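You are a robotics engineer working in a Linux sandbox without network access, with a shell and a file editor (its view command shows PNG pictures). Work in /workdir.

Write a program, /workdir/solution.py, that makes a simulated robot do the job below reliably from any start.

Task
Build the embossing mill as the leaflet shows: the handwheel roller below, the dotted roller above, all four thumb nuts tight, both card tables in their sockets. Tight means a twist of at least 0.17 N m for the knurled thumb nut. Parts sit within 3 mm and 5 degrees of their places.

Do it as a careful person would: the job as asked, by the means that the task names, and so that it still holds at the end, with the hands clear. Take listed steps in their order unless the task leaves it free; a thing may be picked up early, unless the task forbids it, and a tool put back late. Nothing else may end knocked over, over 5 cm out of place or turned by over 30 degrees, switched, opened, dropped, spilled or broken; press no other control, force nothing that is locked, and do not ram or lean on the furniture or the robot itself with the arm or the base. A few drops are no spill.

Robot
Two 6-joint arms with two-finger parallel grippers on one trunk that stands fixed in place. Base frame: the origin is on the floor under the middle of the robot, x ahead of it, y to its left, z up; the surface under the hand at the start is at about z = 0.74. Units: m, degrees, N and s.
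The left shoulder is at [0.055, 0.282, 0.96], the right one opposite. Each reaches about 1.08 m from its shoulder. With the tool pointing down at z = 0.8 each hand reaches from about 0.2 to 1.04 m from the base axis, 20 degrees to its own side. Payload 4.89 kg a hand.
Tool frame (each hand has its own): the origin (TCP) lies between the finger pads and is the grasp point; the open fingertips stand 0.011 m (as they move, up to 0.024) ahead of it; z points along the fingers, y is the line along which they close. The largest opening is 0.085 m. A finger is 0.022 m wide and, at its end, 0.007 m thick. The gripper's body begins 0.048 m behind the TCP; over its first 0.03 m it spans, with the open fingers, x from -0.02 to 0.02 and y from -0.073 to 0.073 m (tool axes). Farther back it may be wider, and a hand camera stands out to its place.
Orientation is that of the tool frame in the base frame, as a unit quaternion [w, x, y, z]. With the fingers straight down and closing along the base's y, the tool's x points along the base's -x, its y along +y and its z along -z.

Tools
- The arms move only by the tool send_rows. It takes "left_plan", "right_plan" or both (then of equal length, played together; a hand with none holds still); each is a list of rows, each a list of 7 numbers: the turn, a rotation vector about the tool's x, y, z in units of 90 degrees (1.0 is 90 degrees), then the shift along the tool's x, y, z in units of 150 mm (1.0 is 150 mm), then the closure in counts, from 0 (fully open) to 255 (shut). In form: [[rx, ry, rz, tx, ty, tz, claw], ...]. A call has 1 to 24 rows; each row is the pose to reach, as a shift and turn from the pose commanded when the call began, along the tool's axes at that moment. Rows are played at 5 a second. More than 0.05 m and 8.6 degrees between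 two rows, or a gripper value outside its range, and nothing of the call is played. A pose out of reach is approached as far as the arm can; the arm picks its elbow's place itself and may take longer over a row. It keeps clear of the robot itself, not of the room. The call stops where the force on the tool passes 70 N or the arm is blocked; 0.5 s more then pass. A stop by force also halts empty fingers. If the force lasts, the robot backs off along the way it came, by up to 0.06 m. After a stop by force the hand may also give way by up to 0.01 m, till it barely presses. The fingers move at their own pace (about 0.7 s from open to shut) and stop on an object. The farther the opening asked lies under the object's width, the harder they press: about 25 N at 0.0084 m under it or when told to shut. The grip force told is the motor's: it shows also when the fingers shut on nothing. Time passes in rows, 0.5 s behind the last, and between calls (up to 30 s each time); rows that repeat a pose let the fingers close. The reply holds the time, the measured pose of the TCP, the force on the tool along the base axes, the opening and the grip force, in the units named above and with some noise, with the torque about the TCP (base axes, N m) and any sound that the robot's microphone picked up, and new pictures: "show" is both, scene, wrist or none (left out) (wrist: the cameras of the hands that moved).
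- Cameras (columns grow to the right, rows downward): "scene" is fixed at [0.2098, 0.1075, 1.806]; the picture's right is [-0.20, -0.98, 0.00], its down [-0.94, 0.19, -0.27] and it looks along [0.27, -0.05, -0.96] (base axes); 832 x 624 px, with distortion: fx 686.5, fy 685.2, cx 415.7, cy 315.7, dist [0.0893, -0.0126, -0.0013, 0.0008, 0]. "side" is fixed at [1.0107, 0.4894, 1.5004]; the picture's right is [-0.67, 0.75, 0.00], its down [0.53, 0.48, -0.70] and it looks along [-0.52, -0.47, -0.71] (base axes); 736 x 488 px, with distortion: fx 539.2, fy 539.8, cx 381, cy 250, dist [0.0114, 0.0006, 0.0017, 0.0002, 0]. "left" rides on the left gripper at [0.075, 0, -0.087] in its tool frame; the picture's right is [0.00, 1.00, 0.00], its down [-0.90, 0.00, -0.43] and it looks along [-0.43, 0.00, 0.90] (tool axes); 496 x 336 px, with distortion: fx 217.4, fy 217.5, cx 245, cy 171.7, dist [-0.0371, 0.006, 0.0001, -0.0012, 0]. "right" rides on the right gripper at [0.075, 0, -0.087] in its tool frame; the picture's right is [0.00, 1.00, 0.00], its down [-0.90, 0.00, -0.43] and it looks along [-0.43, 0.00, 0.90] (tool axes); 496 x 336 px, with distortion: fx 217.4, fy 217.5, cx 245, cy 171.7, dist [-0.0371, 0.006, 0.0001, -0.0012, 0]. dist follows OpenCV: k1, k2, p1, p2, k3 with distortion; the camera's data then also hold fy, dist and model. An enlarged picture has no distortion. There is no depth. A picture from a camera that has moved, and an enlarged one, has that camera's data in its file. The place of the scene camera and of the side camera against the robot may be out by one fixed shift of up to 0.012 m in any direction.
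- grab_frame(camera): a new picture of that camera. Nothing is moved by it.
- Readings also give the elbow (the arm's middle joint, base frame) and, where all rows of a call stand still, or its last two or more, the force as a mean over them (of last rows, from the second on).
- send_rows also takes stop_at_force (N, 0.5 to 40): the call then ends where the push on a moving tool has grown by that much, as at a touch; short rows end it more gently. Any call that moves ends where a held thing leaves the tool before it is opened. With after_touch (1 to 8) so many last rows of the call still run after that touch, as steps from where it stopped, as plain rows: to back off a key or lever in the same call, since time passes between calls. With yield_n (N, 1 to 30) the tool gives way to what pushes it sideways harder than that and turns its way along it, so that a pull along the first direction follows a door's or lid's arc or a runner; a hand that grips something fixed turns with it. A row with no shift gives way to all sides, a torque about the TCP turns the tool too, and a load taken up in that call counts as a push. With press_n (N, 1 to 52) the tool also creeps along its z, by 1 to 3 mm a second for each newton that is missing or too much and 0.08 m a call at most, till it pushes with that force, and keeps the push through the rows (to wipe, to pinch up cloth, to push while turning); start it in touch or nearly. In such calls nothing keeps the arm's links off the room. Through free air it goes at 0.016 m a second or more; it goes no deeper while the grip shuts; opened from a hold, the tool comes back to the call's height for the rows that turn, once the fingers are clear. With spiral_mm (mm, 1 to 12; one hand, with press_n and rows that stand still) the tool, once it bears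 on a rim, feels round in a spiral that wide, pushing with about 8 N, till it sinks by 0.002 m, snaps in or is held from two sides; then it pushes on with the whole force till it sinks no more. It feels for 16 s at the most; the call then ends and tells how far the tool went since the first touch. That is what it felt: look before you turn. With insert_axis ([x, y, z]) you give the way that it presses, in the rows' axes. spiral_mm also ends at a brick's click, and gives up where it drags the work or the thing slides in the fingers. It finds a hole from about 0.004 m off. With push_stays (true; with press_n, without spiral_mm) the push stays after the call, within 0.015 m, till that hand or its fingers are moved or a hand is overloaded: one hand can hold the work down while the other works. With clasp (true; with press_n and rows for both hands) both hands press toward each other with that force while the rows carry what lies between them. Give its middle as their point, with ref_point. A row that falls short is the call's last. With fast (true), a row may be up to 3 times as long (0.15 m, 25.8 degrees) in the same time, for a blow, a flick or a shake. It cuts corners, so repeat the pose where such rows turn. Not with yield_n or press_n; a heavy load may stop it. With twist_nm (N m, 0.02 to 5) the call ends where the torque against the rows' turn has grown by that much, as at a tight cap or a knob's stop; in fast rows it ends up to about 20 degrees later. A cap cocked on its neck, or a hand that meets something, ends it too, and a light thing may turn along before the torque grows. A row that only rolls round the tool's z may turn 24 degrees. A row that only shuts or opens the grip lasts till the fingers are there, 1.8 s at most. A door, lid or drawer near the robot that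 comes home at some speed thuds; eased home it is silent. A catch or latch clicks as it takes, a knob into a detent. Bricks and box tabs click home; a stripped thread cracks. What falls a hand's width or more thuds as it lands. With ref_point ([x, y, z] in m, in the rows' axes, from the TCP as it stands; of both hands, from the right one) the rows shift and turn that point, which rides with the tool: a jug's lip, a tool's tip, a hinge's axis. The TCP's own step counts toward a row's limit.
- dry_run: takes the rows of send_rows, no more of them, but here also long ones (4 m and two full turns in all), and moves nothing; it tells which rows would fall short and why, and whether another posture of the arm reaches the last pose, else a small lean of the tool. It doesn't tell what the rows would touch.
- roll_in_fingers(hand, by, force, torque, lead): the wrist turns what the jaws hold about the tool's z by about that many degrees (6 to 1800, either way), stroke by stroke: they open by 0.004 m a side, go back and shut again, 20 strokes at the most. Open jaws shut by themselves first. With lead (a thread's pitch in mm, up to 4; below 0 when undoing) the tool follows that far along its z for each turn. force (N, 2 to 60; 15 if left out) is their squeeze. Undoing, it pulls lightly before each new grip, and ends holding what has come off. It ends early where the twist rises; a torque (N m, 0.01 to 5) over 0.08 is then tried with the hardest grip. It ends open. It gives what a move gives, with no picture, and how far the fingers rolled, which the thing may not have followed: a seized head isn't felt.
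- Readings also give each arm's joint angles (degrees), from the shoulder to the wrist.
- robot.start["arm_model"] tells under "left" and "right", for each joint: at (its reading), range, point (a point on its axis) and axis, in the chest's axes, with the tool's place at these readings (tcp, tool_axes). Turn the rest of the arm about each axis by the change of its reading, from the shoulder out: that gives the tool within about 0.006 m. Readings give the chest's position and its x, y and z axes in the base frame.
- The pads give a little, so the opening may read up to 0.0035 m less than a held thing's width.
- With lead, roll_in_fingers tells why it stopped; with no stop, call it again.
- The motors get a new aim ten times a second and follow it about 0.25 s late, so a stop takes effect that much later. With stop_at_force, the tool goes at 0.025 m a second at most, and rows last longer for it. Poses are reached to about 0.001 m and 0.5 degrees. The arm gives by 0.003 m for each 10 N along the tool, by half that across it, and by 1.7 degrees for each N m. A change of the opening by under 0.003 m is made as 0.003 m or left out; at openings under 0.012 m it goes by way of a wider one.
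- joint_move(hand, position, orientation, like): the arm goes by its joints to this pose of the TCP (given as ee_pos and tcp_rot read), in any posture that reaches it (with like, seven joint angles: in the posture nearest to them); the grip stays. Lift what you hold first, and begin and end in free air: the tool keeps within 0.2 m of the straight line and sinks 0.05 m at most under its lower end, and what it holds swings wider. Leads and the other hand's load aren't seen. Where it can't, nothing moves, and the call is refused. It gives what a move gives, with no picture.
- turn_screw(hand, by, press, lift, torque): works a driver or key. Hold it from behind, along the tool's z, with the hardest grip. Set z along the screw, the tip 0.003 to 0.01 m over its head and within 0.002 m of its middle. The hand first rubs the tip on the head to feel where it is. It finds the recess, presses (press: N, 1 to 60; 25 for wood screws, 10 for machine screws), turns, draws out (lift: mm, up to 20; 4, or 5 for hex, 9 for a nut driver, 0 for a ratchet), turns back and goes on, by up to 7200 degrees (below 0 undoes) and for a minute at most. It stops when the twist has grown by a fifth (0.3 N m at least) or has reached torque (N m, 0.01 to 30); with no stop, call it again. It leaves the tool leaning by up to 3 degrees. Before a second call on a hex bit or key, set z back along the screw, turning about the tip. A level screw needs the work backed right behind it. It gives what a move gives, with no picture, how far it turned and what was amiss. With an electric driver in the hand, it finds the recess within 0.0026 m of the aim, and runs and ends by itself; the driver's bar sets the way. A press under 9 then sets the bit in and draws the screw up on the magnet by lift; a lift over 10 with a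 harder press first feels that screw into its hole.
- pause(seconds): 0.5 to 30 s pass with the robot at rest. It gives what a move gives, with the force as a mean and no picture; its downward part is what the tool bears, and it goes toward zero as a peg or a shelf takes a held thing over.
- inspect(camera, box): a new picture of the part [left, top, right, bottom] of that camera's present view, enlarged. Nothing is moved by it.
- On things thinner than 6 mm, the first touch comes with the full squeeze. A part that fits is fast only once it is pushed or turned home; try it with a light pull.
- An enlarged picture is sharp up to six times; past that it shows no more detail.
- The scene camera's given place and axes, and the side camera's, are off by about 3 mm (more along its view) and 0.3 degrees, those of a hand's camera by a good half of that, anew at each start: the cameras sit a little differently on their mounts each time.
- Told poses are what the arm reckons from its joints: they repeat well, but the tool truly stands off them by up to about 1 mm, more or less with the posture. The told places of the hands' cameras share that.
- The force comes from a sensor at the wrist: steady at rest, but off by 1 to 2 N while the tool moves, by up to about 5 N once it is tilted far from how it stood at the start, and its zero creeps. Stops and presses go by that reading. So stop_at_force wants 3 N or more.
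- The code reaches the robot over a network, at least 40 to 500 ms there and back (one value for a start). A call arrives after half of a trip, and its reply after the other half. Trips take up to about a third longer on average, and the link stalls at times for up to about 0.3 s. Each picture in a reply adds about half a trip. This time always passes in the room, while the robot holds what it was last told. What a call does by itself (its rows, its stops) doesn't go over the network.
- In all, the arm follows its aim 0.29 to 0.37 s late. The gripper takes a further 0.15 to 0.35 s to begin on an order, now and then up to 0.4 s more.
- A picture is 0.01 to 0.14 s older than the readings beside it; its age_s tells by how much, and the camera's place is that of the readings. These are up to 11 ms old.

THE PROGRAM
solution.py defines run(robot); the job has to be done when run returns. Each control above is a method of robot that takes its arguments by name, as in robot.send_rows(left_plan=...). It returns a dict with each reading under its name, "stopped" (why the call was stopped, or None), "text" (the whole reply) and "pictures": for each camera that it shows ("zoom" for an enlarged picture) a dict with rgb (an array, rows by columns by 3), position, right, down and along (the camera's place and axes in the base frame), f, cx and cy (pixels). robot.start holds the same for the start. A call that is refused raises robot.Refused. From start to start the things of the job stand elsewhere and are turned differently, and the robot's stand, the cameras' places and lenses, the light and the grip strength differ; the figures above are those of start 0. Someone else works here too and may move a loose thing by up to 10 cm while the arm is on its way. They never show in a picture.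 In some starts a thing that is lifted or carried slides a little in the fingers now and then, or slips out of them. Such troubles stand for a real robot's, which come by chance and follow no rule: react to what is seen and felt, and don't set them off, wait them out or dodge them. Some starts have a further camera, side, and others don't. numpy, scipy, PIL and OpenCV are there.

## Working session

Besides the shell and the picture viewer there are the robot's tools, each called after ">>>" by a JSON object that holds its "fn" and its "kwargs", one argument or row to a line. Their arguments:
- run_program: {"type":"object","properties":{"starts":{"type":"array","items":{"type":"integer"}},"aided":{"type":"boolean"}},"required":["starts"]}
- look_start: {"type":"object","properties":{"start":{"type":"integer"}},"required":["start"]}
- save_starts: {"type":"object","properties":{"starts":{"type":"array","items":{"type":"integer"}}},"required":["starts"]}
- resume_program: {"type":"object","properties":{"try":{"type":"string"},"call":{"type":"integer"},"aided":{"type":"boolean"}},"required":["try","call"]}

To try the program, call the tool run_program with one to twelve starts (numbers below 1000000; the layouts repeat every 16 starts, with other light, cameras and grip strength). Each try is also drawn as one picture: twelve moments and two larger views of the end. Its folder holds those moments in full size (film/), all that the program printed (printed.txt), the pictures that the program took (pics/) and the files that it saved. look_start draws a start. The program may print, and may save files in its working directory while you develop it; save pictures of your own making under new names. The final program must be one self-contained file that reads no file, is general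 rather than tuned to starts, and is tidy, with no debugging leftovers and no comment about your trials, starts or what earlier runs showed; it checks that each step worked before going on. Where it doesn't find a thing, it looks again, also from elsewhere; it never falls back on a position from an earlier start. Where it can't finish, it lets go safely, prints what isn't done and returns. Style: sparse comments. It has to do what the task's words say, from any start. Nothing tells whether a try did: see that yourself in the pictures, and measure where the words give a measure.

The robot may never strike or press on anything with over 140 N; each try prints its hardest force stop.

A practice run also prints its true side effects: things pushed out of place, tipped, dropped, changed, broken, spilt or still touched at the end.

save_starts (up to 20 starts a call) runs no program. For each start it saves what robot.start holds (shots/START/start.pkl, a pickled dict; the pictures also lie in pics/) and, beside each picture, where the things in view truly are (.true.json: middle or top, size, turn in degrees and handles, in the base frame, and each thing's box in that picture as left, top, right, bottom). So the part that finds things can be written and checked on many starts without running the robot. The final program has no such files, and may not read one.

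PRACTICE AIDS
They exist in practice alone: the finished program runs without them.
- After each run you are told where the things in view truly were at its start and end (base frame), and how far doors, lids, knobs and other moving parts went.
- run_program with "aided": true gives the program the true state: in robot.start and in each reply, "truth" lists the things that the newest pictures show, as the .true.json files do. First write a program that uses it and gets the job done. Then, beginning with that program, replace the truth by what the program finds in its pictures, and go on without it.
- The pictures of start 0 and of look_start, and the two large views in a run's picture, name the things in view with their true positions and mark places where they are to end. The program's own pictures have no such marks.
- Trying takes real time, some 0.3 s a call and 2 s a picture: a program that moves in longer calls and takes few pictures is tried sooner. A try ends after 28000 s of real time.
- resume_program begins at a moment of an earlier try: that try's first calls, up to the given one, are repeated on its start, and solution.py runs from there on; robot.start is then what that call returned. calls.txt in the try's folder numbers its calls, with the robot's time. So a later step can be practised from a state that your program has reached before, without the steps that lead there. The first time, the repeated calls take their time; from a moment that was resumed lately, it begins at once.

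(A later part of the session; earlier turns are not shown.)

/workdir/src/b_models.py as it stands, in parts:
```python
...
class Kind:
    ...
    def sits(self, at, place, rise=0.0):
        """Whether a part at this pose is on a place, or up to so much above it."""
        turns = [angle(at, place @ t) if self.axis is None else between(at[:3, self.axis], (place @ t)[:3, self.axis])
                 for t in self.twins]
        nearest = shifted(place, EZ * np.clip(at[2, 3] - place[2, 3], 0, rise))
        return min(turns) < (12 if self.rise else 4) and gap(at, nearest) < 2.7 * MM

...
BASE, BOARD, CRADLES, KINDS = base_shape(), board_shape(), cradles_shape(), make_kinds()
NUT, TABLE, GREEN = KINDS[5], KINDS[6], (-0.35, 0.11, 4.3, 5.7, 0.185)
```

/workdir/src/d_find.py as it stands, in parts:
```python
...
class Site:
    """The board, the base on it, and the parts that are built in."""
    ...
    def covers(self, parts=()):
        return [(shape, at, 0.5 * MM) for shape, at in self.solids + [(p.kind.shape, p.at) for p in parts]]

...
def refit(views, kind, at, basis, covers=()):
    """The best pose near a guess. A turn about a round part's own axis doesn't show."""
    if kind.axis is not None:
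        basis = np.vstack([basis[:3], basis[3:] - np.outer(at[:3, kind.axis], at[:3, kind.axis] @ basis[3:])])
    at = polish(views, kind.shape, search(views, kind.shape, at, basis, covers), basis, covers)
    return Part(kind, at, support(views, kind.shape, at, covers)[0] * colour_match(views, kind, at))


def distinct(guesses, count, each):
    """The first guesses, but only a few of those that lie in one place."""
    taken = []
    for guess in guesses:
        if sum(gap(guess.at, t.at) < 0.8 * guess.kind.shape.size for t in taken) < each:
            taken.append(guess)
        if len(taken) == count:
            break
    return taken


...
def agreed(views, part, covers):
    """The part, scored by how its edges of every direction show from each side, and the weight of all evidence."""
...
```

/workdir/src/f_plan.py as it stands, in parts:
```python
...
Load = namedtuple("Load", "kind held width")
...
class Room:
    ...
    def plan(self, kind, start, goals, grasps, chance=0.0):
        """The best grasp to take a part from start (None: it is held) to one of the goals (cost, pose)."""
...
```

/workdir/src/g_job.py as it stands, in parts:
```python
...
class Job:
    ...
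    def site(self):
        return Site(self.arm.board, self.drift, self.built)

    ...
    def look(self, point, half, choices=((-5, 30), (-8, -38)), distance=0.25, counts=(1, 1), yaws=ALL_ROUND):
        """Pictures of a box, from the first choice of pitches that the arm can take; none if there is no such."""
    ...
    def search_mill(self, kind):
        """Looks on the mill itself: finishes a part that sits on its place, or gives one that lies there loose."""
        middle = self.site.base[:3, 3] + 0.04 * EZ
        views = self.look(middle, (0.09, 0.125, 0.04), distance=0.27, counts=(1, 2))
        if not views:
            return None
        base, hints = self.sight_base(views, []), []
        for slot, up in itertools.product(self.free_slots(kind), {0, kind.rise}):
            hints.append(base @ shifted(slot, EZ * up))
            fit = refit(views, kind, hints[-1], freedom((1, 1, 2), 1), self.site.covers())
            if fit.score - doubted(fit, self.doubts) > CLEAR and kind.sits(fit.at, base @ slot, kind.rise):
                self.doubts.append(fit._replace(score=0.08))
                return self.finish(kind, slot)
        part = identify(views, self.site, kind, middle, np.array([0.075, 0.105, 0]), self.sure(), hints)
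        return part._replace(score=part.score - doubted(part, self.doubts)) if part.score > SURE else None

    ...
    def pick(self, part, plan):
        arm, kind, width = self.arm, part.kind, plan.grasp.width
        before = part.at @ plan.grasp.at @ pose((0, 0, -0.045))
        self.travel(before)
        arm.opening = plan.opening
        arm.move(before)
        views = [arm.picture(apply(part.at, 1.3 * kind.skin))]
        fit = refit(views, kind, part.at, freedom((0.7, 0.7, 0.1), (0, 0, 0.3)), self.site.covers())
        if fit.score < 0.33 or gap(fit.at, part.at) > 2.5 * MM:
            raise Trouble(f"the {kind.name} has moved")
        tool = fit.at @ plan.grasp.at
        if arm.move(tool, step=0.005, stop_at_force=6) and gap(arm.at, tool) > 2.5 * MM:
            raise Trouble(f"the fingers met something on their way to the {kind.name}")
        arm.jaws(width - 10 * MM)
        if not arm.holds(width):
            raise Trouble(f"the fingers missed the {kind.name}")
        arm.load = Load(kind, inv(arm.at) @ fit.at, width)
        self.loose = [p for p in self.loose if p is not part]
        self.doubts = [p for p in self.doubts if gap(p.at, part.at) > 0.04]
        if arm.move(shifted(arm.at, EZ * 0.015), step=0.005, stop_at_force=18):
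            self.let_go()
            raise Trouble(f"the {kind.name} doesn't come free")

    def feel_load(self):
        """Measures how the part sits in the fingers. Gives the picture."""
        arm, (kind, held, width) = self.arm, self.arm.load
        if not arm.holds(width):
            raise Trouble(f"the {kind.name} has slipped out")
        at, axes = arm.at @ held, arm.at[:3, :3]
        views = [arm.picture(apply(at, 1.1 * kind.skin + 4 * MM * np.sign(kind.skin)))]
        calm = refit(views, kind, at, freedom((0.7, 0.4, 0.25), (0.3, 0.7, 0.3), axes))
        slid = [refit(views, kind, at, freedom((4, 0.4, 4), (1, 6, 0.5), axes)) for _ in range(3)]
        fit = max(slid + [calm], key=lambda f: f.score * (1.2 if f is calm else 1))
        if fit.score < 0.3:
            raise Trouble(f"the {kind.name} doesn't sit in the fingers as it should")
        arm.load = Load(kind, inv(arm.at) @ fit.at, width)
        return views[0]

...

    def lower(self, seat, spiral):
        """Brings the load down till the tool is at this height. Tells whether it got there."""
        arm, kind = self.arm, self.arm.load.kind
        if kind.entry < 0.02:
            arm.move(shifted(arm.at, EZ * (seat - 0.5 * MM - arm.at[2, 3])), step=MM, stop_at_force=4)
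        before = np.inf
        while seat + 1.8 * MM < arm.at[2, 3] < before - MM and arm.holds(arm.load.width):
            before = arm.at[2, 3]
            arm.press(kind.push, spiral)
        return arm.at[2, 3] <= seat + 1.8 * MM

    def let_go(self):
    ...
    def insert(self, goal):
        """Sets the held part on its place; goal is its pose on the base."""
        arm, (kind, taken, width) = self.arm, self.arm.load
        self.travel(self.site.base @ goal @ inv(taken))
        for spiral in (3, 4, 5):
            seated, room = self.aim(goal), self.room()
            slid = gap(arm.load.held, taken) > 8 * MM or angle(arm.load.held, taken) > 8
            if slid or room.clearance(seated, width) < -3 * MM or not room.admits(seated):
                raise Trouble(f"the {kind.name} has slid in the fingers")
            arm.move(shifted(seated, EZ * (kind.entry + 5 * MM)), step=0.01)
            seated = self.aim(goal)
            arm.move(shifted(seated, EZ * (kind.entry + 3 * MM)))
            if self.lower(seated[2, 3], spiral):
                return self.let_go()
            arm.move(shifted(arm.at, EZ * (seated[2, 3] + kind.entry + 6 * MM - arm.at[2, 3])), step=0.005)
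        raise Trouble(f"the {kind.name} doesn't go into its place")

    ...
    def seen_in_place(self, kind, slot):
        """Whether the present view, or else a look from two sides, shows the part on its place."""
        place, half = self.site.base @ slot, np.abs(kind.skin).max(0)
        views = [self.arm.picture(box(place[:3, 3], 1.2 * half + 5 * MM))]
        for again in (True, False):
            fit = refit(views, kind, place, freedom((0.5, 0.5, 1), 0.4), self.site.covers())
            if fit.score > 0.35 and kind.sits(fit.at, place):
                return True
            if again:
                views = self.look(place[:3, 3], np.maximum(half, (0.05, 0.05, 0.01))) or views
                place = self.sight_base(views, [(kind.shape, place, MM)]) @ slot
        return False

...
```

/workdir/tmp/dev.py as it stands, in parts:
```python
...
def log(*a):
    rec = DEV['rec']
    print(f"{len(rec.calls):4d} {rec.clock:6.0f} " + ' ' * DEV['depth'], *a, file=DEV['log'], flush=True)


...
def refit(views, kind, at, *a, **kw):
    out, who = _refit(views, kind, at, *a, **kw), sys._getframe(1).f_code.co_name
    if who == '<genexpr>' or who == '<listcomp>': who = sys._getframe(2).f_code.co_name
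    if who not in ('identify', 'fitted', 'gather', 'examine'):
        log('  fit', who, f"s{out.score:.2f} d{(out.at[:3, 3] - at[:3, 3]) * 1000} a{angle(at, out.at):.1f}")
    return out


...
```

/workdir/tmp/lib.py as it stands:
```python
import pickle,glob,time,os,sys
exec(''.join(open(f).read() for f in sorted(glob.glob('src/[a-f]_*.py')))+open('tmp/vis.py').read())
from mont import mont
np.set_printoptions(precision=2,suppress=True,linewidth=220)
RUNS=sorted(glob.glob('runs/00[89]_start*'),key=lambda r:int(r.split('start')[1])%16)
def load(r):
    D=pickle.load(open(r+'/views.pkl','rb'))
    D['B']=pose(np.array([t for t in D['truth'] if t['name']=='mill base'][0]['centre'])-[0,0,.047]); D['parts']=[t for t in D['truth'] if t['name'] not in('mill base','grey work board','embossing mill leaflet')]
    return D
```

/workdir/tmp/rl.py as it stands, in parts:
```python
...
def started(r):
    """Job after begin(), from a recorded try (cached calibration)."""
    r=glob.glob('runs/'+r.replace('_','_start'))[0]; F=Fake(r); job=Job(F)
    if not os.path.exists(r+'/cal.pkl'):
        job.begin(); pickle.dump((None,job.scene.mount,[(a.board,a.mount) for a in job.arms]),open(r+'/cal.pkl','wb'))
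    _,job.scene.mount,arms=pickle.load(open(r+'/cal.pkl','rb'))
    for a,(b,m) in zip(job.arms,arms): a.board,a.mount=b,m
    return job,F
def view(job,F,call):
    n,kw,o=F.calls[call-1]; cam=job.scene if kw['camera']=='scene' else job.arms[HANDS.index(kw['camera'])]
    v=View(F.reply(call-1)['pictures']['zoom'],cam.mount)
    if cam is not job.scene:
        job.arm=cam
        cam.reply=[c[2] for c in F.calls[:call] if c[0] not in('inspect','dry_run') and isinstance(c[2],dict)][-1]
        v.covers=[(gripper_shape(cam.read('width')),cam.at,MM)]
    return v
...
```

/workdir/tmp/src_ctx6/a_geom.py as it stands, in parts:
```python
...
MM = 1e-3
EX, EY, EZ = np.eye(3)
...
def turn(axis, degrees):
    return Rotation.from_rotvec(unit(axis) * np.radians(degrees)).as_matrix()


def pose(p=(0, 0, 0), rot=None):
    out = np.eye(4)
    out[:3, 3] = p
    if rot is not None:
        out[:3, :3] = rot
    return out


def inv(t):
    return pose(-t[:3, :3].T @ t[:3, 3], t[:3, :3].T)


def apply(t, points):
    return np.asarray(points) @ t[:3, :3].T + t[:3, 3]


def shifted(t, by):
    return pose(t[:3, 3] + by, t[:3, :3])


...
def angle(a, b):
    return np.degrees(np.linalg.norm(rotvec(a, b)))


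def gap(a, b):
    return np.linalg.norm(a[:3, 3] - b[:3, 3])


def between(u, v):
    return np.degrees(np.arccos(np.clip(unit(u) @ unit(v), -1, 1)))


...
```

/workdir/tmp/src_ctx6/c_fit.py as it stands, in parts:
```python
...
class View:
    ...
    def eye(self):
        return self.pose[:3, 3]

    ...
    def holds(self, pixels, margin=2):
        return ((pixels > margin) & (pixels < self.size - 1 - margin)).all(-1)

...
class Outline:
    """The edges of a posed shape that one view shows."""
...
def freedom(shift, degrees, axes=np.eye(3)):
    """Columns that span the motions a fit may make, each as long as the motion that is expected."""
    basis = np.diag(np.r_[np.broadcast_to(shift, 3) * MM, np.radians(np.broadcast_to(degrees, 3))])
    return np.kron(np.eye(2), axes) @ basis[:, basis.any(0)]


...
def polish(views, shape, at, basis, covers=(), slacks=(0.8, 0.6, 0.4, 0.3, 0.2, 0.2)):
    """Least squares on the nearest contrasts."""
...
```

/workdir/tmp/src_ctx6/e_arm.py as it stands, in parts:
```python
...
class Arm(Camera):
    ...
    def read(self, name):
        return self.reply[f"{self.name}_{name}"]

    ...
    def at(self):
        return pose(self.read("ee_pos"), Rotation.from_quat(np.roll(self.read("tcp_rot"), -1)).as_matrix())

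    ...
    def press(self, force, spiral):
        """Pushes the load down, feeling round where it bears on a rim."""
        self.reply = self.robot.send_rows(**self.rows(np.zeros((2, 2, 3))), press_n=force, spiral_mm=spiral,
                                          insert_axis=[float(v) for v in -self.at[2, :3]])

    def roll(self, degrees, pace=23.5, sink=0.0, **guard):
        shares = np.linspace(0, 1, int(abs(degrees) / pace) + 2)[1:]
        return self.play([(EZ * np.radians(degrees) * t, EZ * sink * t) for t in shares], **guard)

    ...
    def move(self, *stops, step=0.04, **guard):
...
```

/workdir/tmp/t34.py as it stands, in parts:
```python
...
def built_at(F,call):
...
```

```bash
cd /workdir && cat tmp/t37.py | head -70; echo ------; cat tmp/t39.py | head -70; echo -----; sed -n 255,275p src/d_find.py
```

```text
"""in-hand fits of the logged inserts, old and new freedom"""
exec(open('tmp/rl.py').read())
def inserts(r):
    job,F=started(r); L=open(F.r+'/log.txt').read().split('\n'); cur=None
    for i,l in enumerate(L):
        m=re.match(r' *(\d+) +\d+ +pick <(.*?) \[',l)
        if m: cur=dict(kind=[k for k in KINDS if k.name==m.group(2)][0],looks=[],press=0)
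        m=re.match(r' *(\d+) +\d+ +held \[(.*?)\] \[(.*?)\]',l)
        if m: cur['looks'].append((int(m.group(1)),pose(np.array(m.group(2).split(),float)*MM,Rotation.from_rotvec(np.radians(np.array(m.group(3).split(),float))).as_matrix())))
        if 'press_n' in l: cur['press']+=1
        if '= lower True' in l: yield job,F,cur
for r in sys.argv[2:]:
    for job,F,c in inserts(r):
        k=c['kind']
        if not k.name.startswith(sys.argv[1]): continue
        h=c['looks'][0][1]; g=min(k.grasps,key=lambda g:gap(inv(g.at),h)*1000+angle(inv(g.at),h)); nom=inv(g.at); held=nom; out=''
        for call,old in c['looks'][:2]:
            v=[view(job,F,call)]; T=job.arm.at; at=T@held; ax=T[:3,:3]
            calm=refit(v,k,at,freedom((.7,.4,.25),(0,.7,0),ax)); slid=[refit(v,k,at,freedom((4,.4,4),(0,6,0),ax)) for _ in range(3)]
            f=max(slid+[calm],key=lambda f:f.score*(1.2 if f is calm else 1)); held=inv(T)@f.at
            low=np.array([0,0,k.skin[:,2].min()])
            d=lambda a:'%5.1f%5.1f%5.1f |%5.1f%5.1f%5.1f'%(*(apply(a,low)-apply(nom,low))*1000,*np.degrees(rotvec(nom,a)))
            out+=f"  old{d(old)} s{support(v,k.shape,T@old)[0]:.2f} new{d(held)} s{f.score:.2f}"
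        print(r[-3:],c['press'],out,flush=True)
------
"""narrow against wide fits in the logged checks"""
exec(open('tmp/t34.py').read().split("if __name__")[0])
for r in sys.argv[1:]:
    job,F=started(r); L=open(F.r+'/log.txt').read().split('\n'); drift=np.eye(4); line=r[-3:]
    for i,l in enumerate(L):
        m=re.match(r' *\d+ +\d+ +drift \[(.*?)\] (\S+)',l)
        if m: drift=pose([*np.array(m.group(1).split(),float)*MM,0],turn(EZ,float(m.group(2))))
        m=re.match(r' *(\d+) +\d+ +seen_in_place (.*?) \[([^\]]*)\]',l)
        if m: c0=int(m.group(1)); k=[k for k in KINDS if k.name==m.group(2)][0]; p=np.array(m.group(3).split(),float)*MM
        m=re.match(r' *(\d+) +\d+ +fit seen_in_place',l)
        if m:
            c=int(m.group(1)); cs=[j+1 for j in range(c0,c) if F.calls[j][0]=='inspect']; c0=c
            vs=[view(job,F,j) for j in cs]; site=Site(job.arm.board,drift,built_at(F,c-1)); place=site.base@pose(p); cov=site.covers()
            n=refit(vs,k,place,freedom((.5,.5,1),.4),cov); w=max((refit(vs,k,shifted(place,EZ*.003),freedom((2,2,4),(5,5,2)),cov) for _ in range(3)),key=lambda f:f.score)
            ok=lambda f:'' if k.sits(f.at,place) else f'X({gap(f.at,place)*1000:.0f},{between(f.at[:3,k.axis or 2],place[:3,k.axis or 2]):.0f})'
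            line+=f" {k.name[:2]}{'*'*(len(vs)-1)}{n.score*100:.0f}{ok(n)}/{w.score*100:.0f}{ok(w)}"
    print(line,flush=True)
-----
            share = np.average(found, weights=weights)
            shares.append((amount, min(share, np.sqrt(share * np.average(found[crosswise], weights=weights[crosswise])))))
    shares = [share for amount, share in shares if amount >= 0.2 * seen] + [0]
    score = (max(shares) + 2 * sorted(shares)[-2:][0]) / 3 * min(seen / (0.5 * whole + 1), 1) * colour_match(views, part.kind, part.at)
    score *= knurled(views, part.at) * right_way_up(views, part.at) if part.kind is NUT else 1
    return part._replace(score=score), (score - 0.3 + 0.02 * part.at[2, 2]) * seen if score > SURE else score - 1


def identify(views, site, kind, near, span, others, hints=()):
    """The exact pose of a part whose middle lies within span of a point, from close views."""
    def fitted(at, *spread):
        return refit(views, kind, at, freedom(*spread), covers)

    def ranked(fits):
        weighed = [agreed(views, f, covers) for f in fits if site.possible(f) and site.bears(f, others)]
        return [part for part, _ in sorted(weighed, key=lambda w: -w[1])]

    covers, flip = site.covers(others), pose(EZ * 3 * MM * (kind is NUT), turn(EX, 180))
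    finder = Finder([v for v in views if gap(v.pose, views[0].pose) < 5 * MM], site, near - span, near + span)
    best = ranked([fitted(at, (1, 1, 2), 1) for at in hints])
    for rests, lifts, enough in ((kind.rests, [0], 0.5), (kind.leans, [0], CLEAR), (kind.leans, [0.018, 0.038, 0.058, 0.08], 0)):
```

```bash
cd /workdir && cp -r src tmp/src_ctx7 && cat > tmp/t40.py <<'E'
"""height of tool and of the part's middle over the seat at the end of lower"""
exec(open('tmp/rl.py').read())
def P(o,h): return pose(o[h+'_ee_pos'],Rotation.from_quat(np.roll(o[h+'_tcp_rot'],-1)).as_matrix())
for r in sys.argv[1:]:
    job,F=started(r); L=open(F.r+'/log.txt').read().split('\n'); line=r[-3:]
    for l in L:
        m=re.match(r' *(\d+) +\d+ +pick <(.*?) \[',l)
        if m: k=m.group(2)
        m=re.match(r' *(\d+) +\d+ +held \[(.*?)\] \[(.*?)\]',l)
        if m: held=pose(np.array(m.group(2).split(),float)*MM,Rotation.from_rotvec(np.radians(np.array(m.group(3).split(),float))).as_matrix())
        m=re.match(r' *(\d+) +\d+ +lower (\S+)',l)
        if m: c0=int(m.group(1)); seat=float(m.group(2))
        m=re.match(r' *(\d+) +\d+ += lower (\S+)',l)
        if m:
            c=int(m.group(1)); h='left' if 'left_plan' in F.calls[c-1][1] else 'right'
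            a,b=P(F.calls[c0-1][2],h),P(F.calls[c-1][2],h); a[2,3]=seat
            line+=f" {k[:2]}{'' if m.group(2)=='True' else '!'}{(b[2,3]-seat)*1000:.1f}/{((b@held)[2,3]-(a@held)[2,3])*1000:.1f}"
    print(line,flush=True)
E
python3 tmp/t40.py 019_200 019_202 019_205 019_206 019_208 019_210 019_212 019_214 017_178 017_179 017_182 017_183 017_190 2>&1 | head -30
```

```text
200 lo0.2/0.2 lo0.0/-0.0 ha1.4/1.4 sp0.0/0.0 sp!3.8/3.8 sp-0.9/-0.9 do1.7/1.7 be-1.0/-1.0 be-1.2/-1.2 th1.3/1.3 th1.0/1.0 th0.4/0.4 th0.0/0.0 ca0.5/0.6 ca1.0/0.9
202 lo0.3/0.3 lo0.6/0.6 ha0.9/0.9 sp0.7/0.6 sp0.9/0.9 do1.2/1.2 be1.7/2.3 be0.3/0.3 th0.7/0.7 th0.5/0.5 th1.0/1.0 th0.1/0.1 ca0.6/0.7 ca-0.9/-0.8
205 lo0.4/0.4 lo0.2/0.2 ha-0.4/-0.5 sp0.8/0.8 sp0.8/0.8 do1.6/1.6 be-1.0/-1.0 be-2.0/-2.0 th0.1/0.1 th-0.5/-0.5 th0.9/0.9 th0.1/0.1 ca-0.6/-0.6 ca-0.4/-0.4
206 lo0.4/0.4 lo0.1/0.1 ha-0.2/-0.2 sp1.2/1.4 sp1.2/1.2 do1.0/1.0 be1.3/1.3 be0.3/0.2 th0.7/0.7 th-0.1/-0.1 th-0.2/-0.2 th0.6/0.6 ca-0.3/-0.2 ca-0.1/0.0
208 lo0.1/0.1 lo0.3/0.3 ha0.9/0.9 sp1.4/1.4 sp1.1/1.1 do-0.2/-0.2 be0.5/0.5 be-0.3/-0.3 th-0.1/-0.1 th0.1/0.1 th0.3/0.3 th0.8/0.8 ca0.6/0.7 ca-0.2/-0.2
210 lo-0.3/-0.3 lo0.4/0.4 ha-0.4/-0.4 sp1.3/1.3 sp0.2/0.4 do1.1/1.1 be1.2/1.2 be1.6/1.6 th-0.2/-0.2 th0.9/0.9 th0.0/0.0 th0.8/0.8 ca-0.1/0.0 ca-0.2/-0.1
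212 lo0.4/0.4 lo0.1/0.1 ha-2.7/-2.8 sp0.6/0.6 sp0.1/0.2 do-0.5/-0.5 be1.3/1.3 be0.4/0.4 th-0.1/-0.1 th0.5/0.5 th0.7/0.7 th0.3/0.3 ca0.2/0.4 ca0.0/5.1
214 lo0.5/0.5 lo0.3/0.3 ha0.1/0.2 sp0.9/0.9 sp1.3/1.4 do1.1/1.1 be1.5/1.5 be0.6/0.6 th0.8/0.8 th0.4/0.4 th0.4/0.4 th0.3/0.3 ca0.4/0.5 ca-0.4/0.7
178 lo0.4/0.4 lo0.2/0.2 ha1.4/1.4 sp0.9/0.9 sp-0.1/0.8 do1.7/1.7 be1.5/1.5 be-0.1/-0.1 th0.4/0.4 th0.6/0.6 th0.3/0.3 th0.1/0.1 ca-0.3/-0.3 ca-0.1/0.0
179 lo0.7/0.7 lo0.5/0.5 ha0.8/0.8 sp1.1/1.1 sp0.6/0.6 do1.0/1.0 be1.6/1.6 be0.8/0.8 th0.1/0.1 th0.5/0.5 th0.4/0.4 th1.3/1.3 ca-0.4/-0.4 ca-2.0/-0.1
182 lo0.8/0.8 lo0.0/-0.0 ha0.1/0.1 sp0.5/0.5 sp1.5/1.6 do0.3/0.3 be0.8/0.8 be0.5/0.5 th0.6/0.6 th0.2/0.2 th0.4/0.4 th0.5/0.5 ca0.4/0.4 ca0.2/0.4
183 lo0.2/0.2 lo0.2/0.2 ha1.4/1.3 sp0.8/0.8 sp0.8/0.8 do1.0/1.0 be0.7/0.7 be0.6/0.6 th-0.1/-0.1 th-0.3/-0.3 th0.5/0.5 th1.0/1.0 ca0.1/0.1 ca0.1/0.1
190 lo-0.2/-0.2 lo-0.2/-0.2 ha1.8/1.8 sp0.9/0.9 sp-1.1/-1.1 do0.5/0.5 be-0.6/-0.6 be-0.7/-0.7 th0.8/0.8 th0.8/0.8 th0.5/0.5 th1.1/1.1 ca-0.7/-0.7 ca-2.0/-1.6
```

```bash
cd /workdir && python3 - <<'E'
import re
p='src/g_job.py'; s=open(p).read()
def rep(a,b):
    global s
    assert s.count(a)==1,(s.count(a),a)
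    s=s.replace(a,b)
rep("""        arm.load = Load(kind, inv(arm.at) @ fit.at, width)
        self.loose = [p for p in self.loose if p is not part]
        self.doubts""","""        arm.load = Load(kind, pose(apply(inv(arm.at), fit.at[:3, 3]), plan.grasp.at[:3, :3].T), width)
        self.loose = [p for p in self.loose if p is not part]
        self.doubts""")
rep("freedom((0.7, 0.4, 0.25), (0.3, 0.7, 0.3), axes)","freedom((0.7, 0.4, 0.25), (0, 0.7, 0.3), axes)")
rep("freedom((4, 0.4, 4), (1, 6, 0.5), axes)","freedom((4, 0.4, 4), (0, 6, 0.5), axes)")
rep("(1.2 if f is calm else 1)","(1.1 if f is calm else 1)")
rep('''    def lower(self, seat, spiral):
        """Brings the load down till the tool is at this height. Tells whether it got there."""
        arm, kind = self.arm, self.arm.load.kind
        if kind.entry < 0.02:
            arm.move(shifted(arm.at, EZ * (seat - 0.5 * MM - arm.at[2, 3])), step=MM, stop_at_force=4)
        before = np.inf
        while seat + 1.8 * MM < arm.at[2, 3] < before - MM and arm.holds(arm.load.width):
            before = arm.at[2, 3]
            arm.press(kind.push, spiral)
        return arm.at[2, 3] <= seat + 1.8 * MM
''','''    def lower(self, seated, spiral):
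        """Brings the load down to where this tool pose would hold it. Tells whether it got there."""
        def height():
            return ((arm.at - seated) @ held)[2, 3]

        arm, (kind, held, width), before = self.arm, self.arm.load, np.inf
        if kind.entry < 0.02:
            arm.move(shifted(arm.at, -EZ * (height() + 0.5 * MM)), step=MM, stop_at_force=4)
        while 1.8 * MM < height() < before - MM and arm.holds(width):
            before = height()
            arm.press(kind.push, spiral)
        return height() < 2.4 * MM
''')
rep("if self.lower(seated[2, 3], spiral):","if self.lower(seated, spiral):")
rep("""            fit = refit(views, kind, place, freedom((0.5, 0.5, 1), 0.4), self.site.covers())
            if fit.score > 0.35""","""            fit = settled(views, kind, place, self.site.covers())
            if fit.score > 0.35""")
rep("fit = refit(views, kind, hints[-1], freedom((1, 1, 2), 1), self.site.covers())","fit = settled(views, kind, hints[-1], self.site.covers())")
open(p,'w').write(s)
p='src/d_find.py'; s=open(p).read()
rep('''def distinct(guesses''','''def settled(views, kind, place, covers):
    """The best pose for a part that was set on a place: snug on it, or else high or cocked."""
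    snug = refit(views, kind, place, freedom((0.5, 0.5, 1), 0.4), covers)
    high = [refit(views, kind, shifted(place, EZ * 3 * MM), freedom((2, 2, 4), (5, 5, 2)), covers) for _ in range(3)]
    return max(high + [snug], key=lambda f: f.score * (1.05 if f is snug else 1))


def distinct(guesses''')
open(p,'w').write(s)
E
./mk.sh dev; sed -i 's/^\( *\)n=refit.*$/\1n=refit(vs,k,place,freedom((.5,.5,1),.4),cov); w=settled(vs,k,place,cov)/' tmp/t39.py; time python3 tmp/t39.py 019_205 019_212 019_202 2>&1 | head
```

```text
1799 solution.py
205 lo85/84 lo82/83 ha69/70 sp78/78 sp83/83 do61/62 be76X(3,1)/79X(3,0) be*55X(3,1)/76X(3,0) be83/84 th76/76 th72/72 th63/63 th60/59 ca53/62 ca67/67
212 lo81/80 lo80/82 ha56/55 sp72/72 sp70/70 do60/63 be76/76 be73/74 th69/69 th64/64 th54/54 th59/57 ca51/51 ca28/48X(5,9) ca*49/50
202 lo86/86 lo83/83 ha68/68 sp82/82 sp77/77 do63/65X(3,2) be75/75 be89/89 th65/65 th69/70 th62/63 th72/72 ca54/59 ca72/74
real	0m14.559s
user	0m20.115s
sys	0m0.103s
```

```bash
cd /workdir && cat > tmp/t41.py <<'E'
"""placement checks: snug, wide and agreed scores"""
exec(open('tmp/t34.py').read().split("if __name__")[0])
def checks(r):
    job,F=started(r); L=open(F.r+'/log.txt').read().split('\n'); drift=np.eye(4)
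    for i,l in enumerate(L):
        m=re.match(r' *\d+ +\d+ +drift \[(.*?)\] (\S+)',l)
        if m: drift=pose([*np.array(m.group(1).split(),float)*MM,0],turn(EZ,float(m.group(2))))
        m=re.match(r' *(\d+) +\d+ +seen_in_place (.*?) \[([^\]]*)\]',l)
        if m: c0=int(m.group(1)); k=[k for k in KINDS if k.name==m.group(2)][0]; p=np.array(m.group(3).split(),float)*MM
        m=re.match(r' *(\d+) +\d+ +fit seen_in_place',l)
        if m:
            c=int(m.group(1)); cs=[j+1 for j in range(c0,c) if F.calls[j][0]=='inspect']; c0=c
            vs=[view(job,F,j) for j in cs]; site=Site(job.arm.board,drift,built_at(F,c-1)); place=site.base@pose(p); cov=site.covers()
            if len(vs)>1: place=polish(vs,BASE,site.base,freedom((.5,.5,.25),(0,0,.1)),cov[1:]+[(k.shape,place,MM)],(1.2,1,.7,.5,.3,.2,.2))@pose(p)
            yield cs,vs,k,place,cov
if __name__=='__main__':
  for r in sys.argv[1:]:
    line=r[-3:]
    for cs,vs,k,place,cov in checks(r):
        ok=lambda f:'' if k.sits(f.at,place) else f'X({gap(f.at,place)*1000:.0f},{between(f.at[:3,k.axis or 2],place[:3,k.axis or 2]):.0f})'
        if len(vs)>1 or k is TABLE:
            n=refit(vs,k,place,freedom((.5,.5,1),.4),cov)
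            ws=[refit(vs,k,shifted(place,EZ*.003),freedom((2,2,4),(5,5,2)),cov) for _ in range(8)]
            print(r,cs,k.name,' '.join(f"{f.score*100:.0f}/{agreed(vs,f,cov)[0].score*100:.0f}{ok(f)}" for f in [n]+ws),flush=True)
E
python3 tmp/t41.py 019_205 019_212 019_202 019_200 019_206 019_208 019_210 019_214 2>&1 | head -40
```

```text
019_205 [257, 259] bearing cap 76/75 76/75 76/73 76/73 76/75 76/75 76/75 76/73 76/75
019_205 [596] card table 49/16 60/20 57/19 58/19 62/21 59/19 60/20 62/21 62/21
019_205 [673] card table 67/22 67/22 67/22 67/22 67/22 67/22 66/22 67/22 67/22
019_212 [567] card table 51/17 51/17 51/17 51/17 52/17 51/17 52/17 51/17 51/17
019_212 [596] card table 36/12 48/14X(5,9) 48/13X(5,9) 48/13X(5,9) 48/14X(5,9) 50/15X(4,12) 49/14X(5,9) 48/14X(6,10) 48/15X(6,9)
019_212 [599, 601] card table 48/36 52/48X(4,11) 53/48X(3,12) 46/42X(5,12) 53/48X(3,12) 51/50X(4,11) 53/49X(4,11) 53/48X(4,12) 53/49X(4,12)
019_202 [595] card table 52/17 59/20 59/20 53/18 59/20 58/19 59/20 59/20 54/18
019_202 [622] card table 74/23 74/23 74/23 74/23 74/23 74/23 74/23 74/23 74/23
019_200 [634] card table 54/18 54/18 53/18 54/18 54/18 54/18 54/18 54/18 54/18
019_200 [661] card table 69/23 64/21 64/21 65/22 64/21 64/21 64/21 65/22 65/22
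019_206 [126, 128] handwheel roller 56/51 55/50 55/50 55/50 55/50 55/50 55/50 55/50 55/50
019_206 [585] card table 57/19 56/19 57/19 56/19 56/19 56/19 57/19 57/19 57/19
019_206 [612] card table 57/19 58/19 56/19 57/19 55/18 57/19 55/18 57/19 57/19
019_208 [588] card table 75/25 73/24 70/23 73/24 71/23 70/23 70/23 74/24 73/24
019_208 [615] card table 62/20 54/18 57/19 62/20 62/20 62/20 62/20 62/20 62/20
019_210 [563] card table 53/18 53/18 54/18 56/19X(8,1) 55/18X(8,1) 46/15 57/19X(7,1) 60/20 60/20
019_210 [590] card table 58/19 59/20 59/20 57/19 57/19 55/18 57/19X(3,1) 56/19 58/19
019_210 [593, 595] card table 62/57 62/56 62/56 62/57 62/57 62/57 62/56 62/57 62/57
019_214 [563] card table 70/23 65/20 62/21 70/23 65/20 65/20 63/21 65/20 70/23
019_214 [591] card table 71/22 71/22 71/22 71/22 71/22 71/22 71/22 71/22 71/22
```

```bash
cd /workdir && cat > tmp/t42.py <<'E'
exec(open('tmp/t41.py').read().split("if __name__")[0])
L=list(checks('019_212'))[-2:]
vs=L[0][1]+L[1][1]; _,_,k,place,cov=L[1]
ok=lambda f:'' if k.sits(f.at,place) else f'X({gap(f.at,place)*1000:.0f},{between(f.at[:3,k.axis or 2],place[:3,k.axis or 2]):.0f})'
for use in (vs,vs[1:]):
    n=refit(use,k,place,freedom((.5,.5,1),.4),cov)
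    ws=[refit(use,k,shifted(place,EZ*.003),freedom((2,2,4),(5,5,2)),cov) for _ in range(8)]
    print(gap(n.at,place),angle(n.at,place),' '.join(f"{f.score*100:.0f}{ok(f)}" for f in [n]+ws))
w=max(ws,key=lambda f:f.score); ims=[]
for v in vs:
    im=v.rgb.copy()
    for f,c in ((n,(255,0,0)),(w,(0,160,255))):
        for p in Outline(v,k.shape,f.at,cov).pixels: cv2.circle(im,tuple(int(x) for x in p+.5),2,c,-1)
    ims.append(cv2.resize(im,None,fx=600/im.shape[0],fy=600/im.shape[0]))
cv2.imwrite('tmp/o.png',np.hstack(ims)[...,::-1])
E
python3 tmp/t42.py 2>&1 | head
```

```text
Traceback (most recent call last):
  File "/workdir/tmp/t42.py", line 1, in <module>
    exec(open('tmp/t41.py').read().split("if __name__")[0])
    ~~~~^^^^^^^^^^^^^^^^^^^^^^^^^^^^^^^^^^^^^^^^^^^^^^^^^^^
  File "<string>", line 2
    exec(open('tmp/t34.py').read().split("
                                         ^
SyntaxError: unterminated string literal (detected at line 2)
```

View /workdir/tmp/o.png

```text
The path /workdir/tmp/o.png does not exist. Please provide a valid path.
```

```bash
cd /workdir && sed -i "1s/.*/exec(open('tmp\/t41.py').read().rsplit('if __name__',1)[0])/" tmp/t42.py && python3 tmp/t42.py 2>&1 | head
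```

```text
0.0013216713307041652 3.001123132459516 40 48X(5,11) 49X(5,11) 48X(4,11) 44X(8,4) 48X(5,11) 49X(5,11) 48X(5,11) 48X(5,11)
0.001493775630987085 3.4840044700928052 51 51X(9,4) 50X(9,5) 53X(4,12) 52X(4,12) 53X(4,11) 53X(3,12) 50X(4,11) 47X(4,11)
```

View /workdir/tmp/o.png

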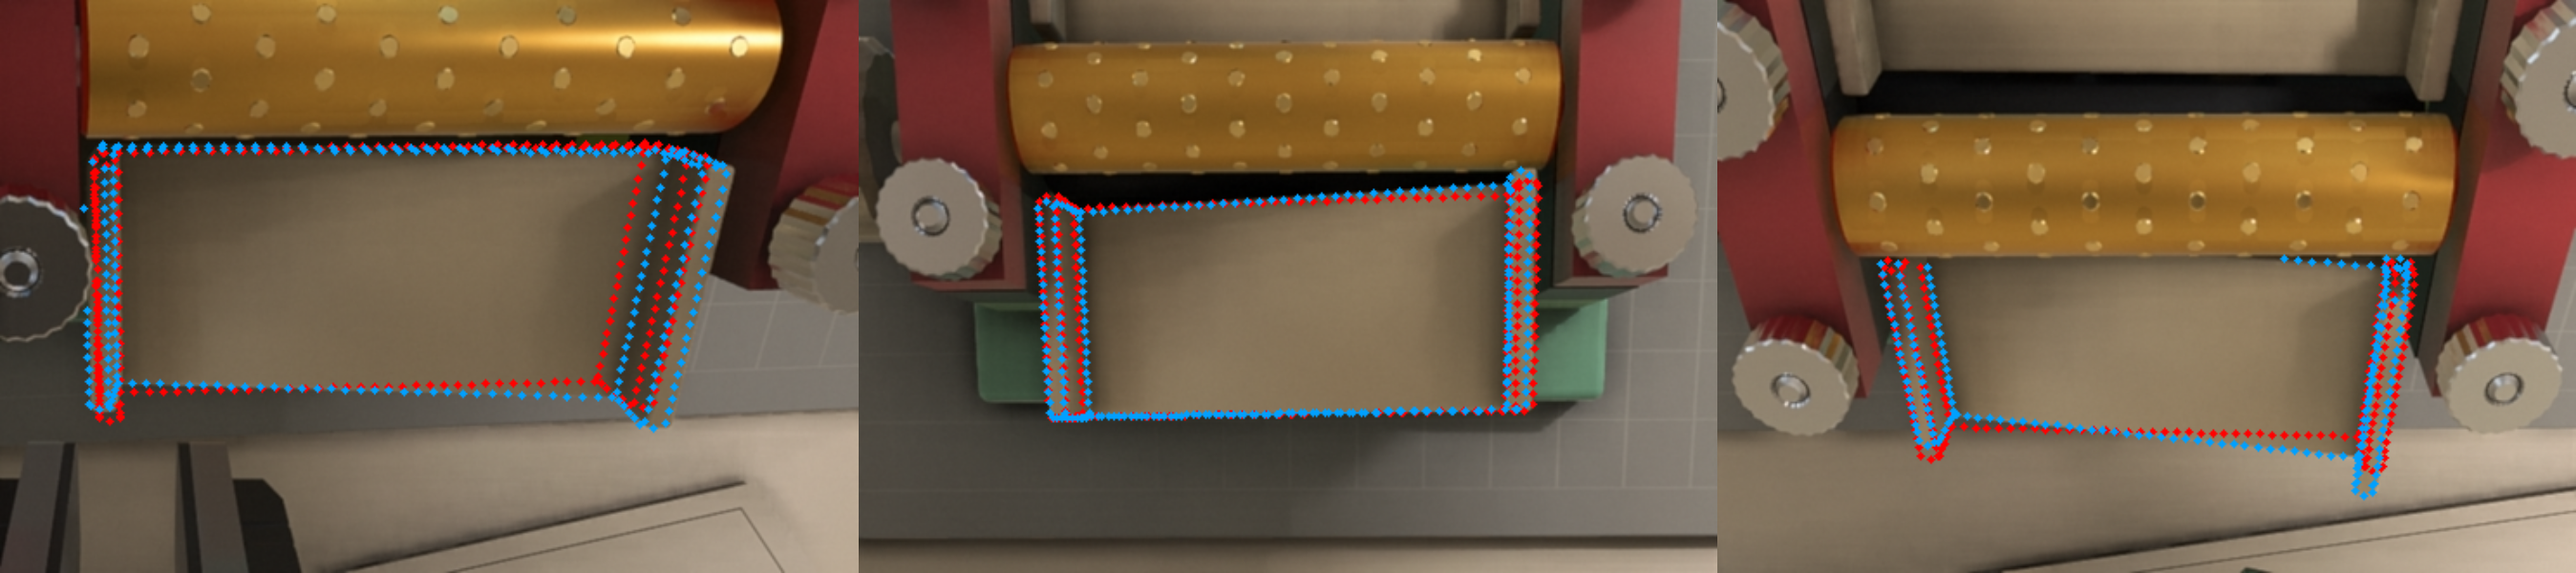

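```bash
cd /workdir && python3 - <<'E'
def rep(a,b):
    global s
    assert s.count(a)==1,(s.count(a),a)
    s=s.replace(a,b)
p='src/d_find.py'; s=open(p).read()
rep("return max(high + [snug], key=lambda f: f.score * (1.05 if f is snug else 1))","return max(high + [snug], key=lambda f: f.score)")
open(p,'w').write(s)
p='src/g_job.py'; s=open(p).read()
rep('''"""Whether the present view, or else a look from two sides, shows the part on its place."""''','''"""Whether the present view, or that and a look from two sides, shows the part on its place."""''')
rep("views = self.look(place[:3, 3], np.maximum(half, (0.05, 0.05, 0.01))) or views","views += self.look(place[:3, 3], np.maximum(half, (0.05, 0.05, 0.01)))")
open(p,'w').write(s)
E
sed -i "s/if who not in ('identify', 'fitted', 'gather', 'examine')/if who not in ('identify', 'fitted', 'gather', 'examine', 'rated')/" tmp/dev.py
./mk.sh dev
```

```text
1799 solution.py
```

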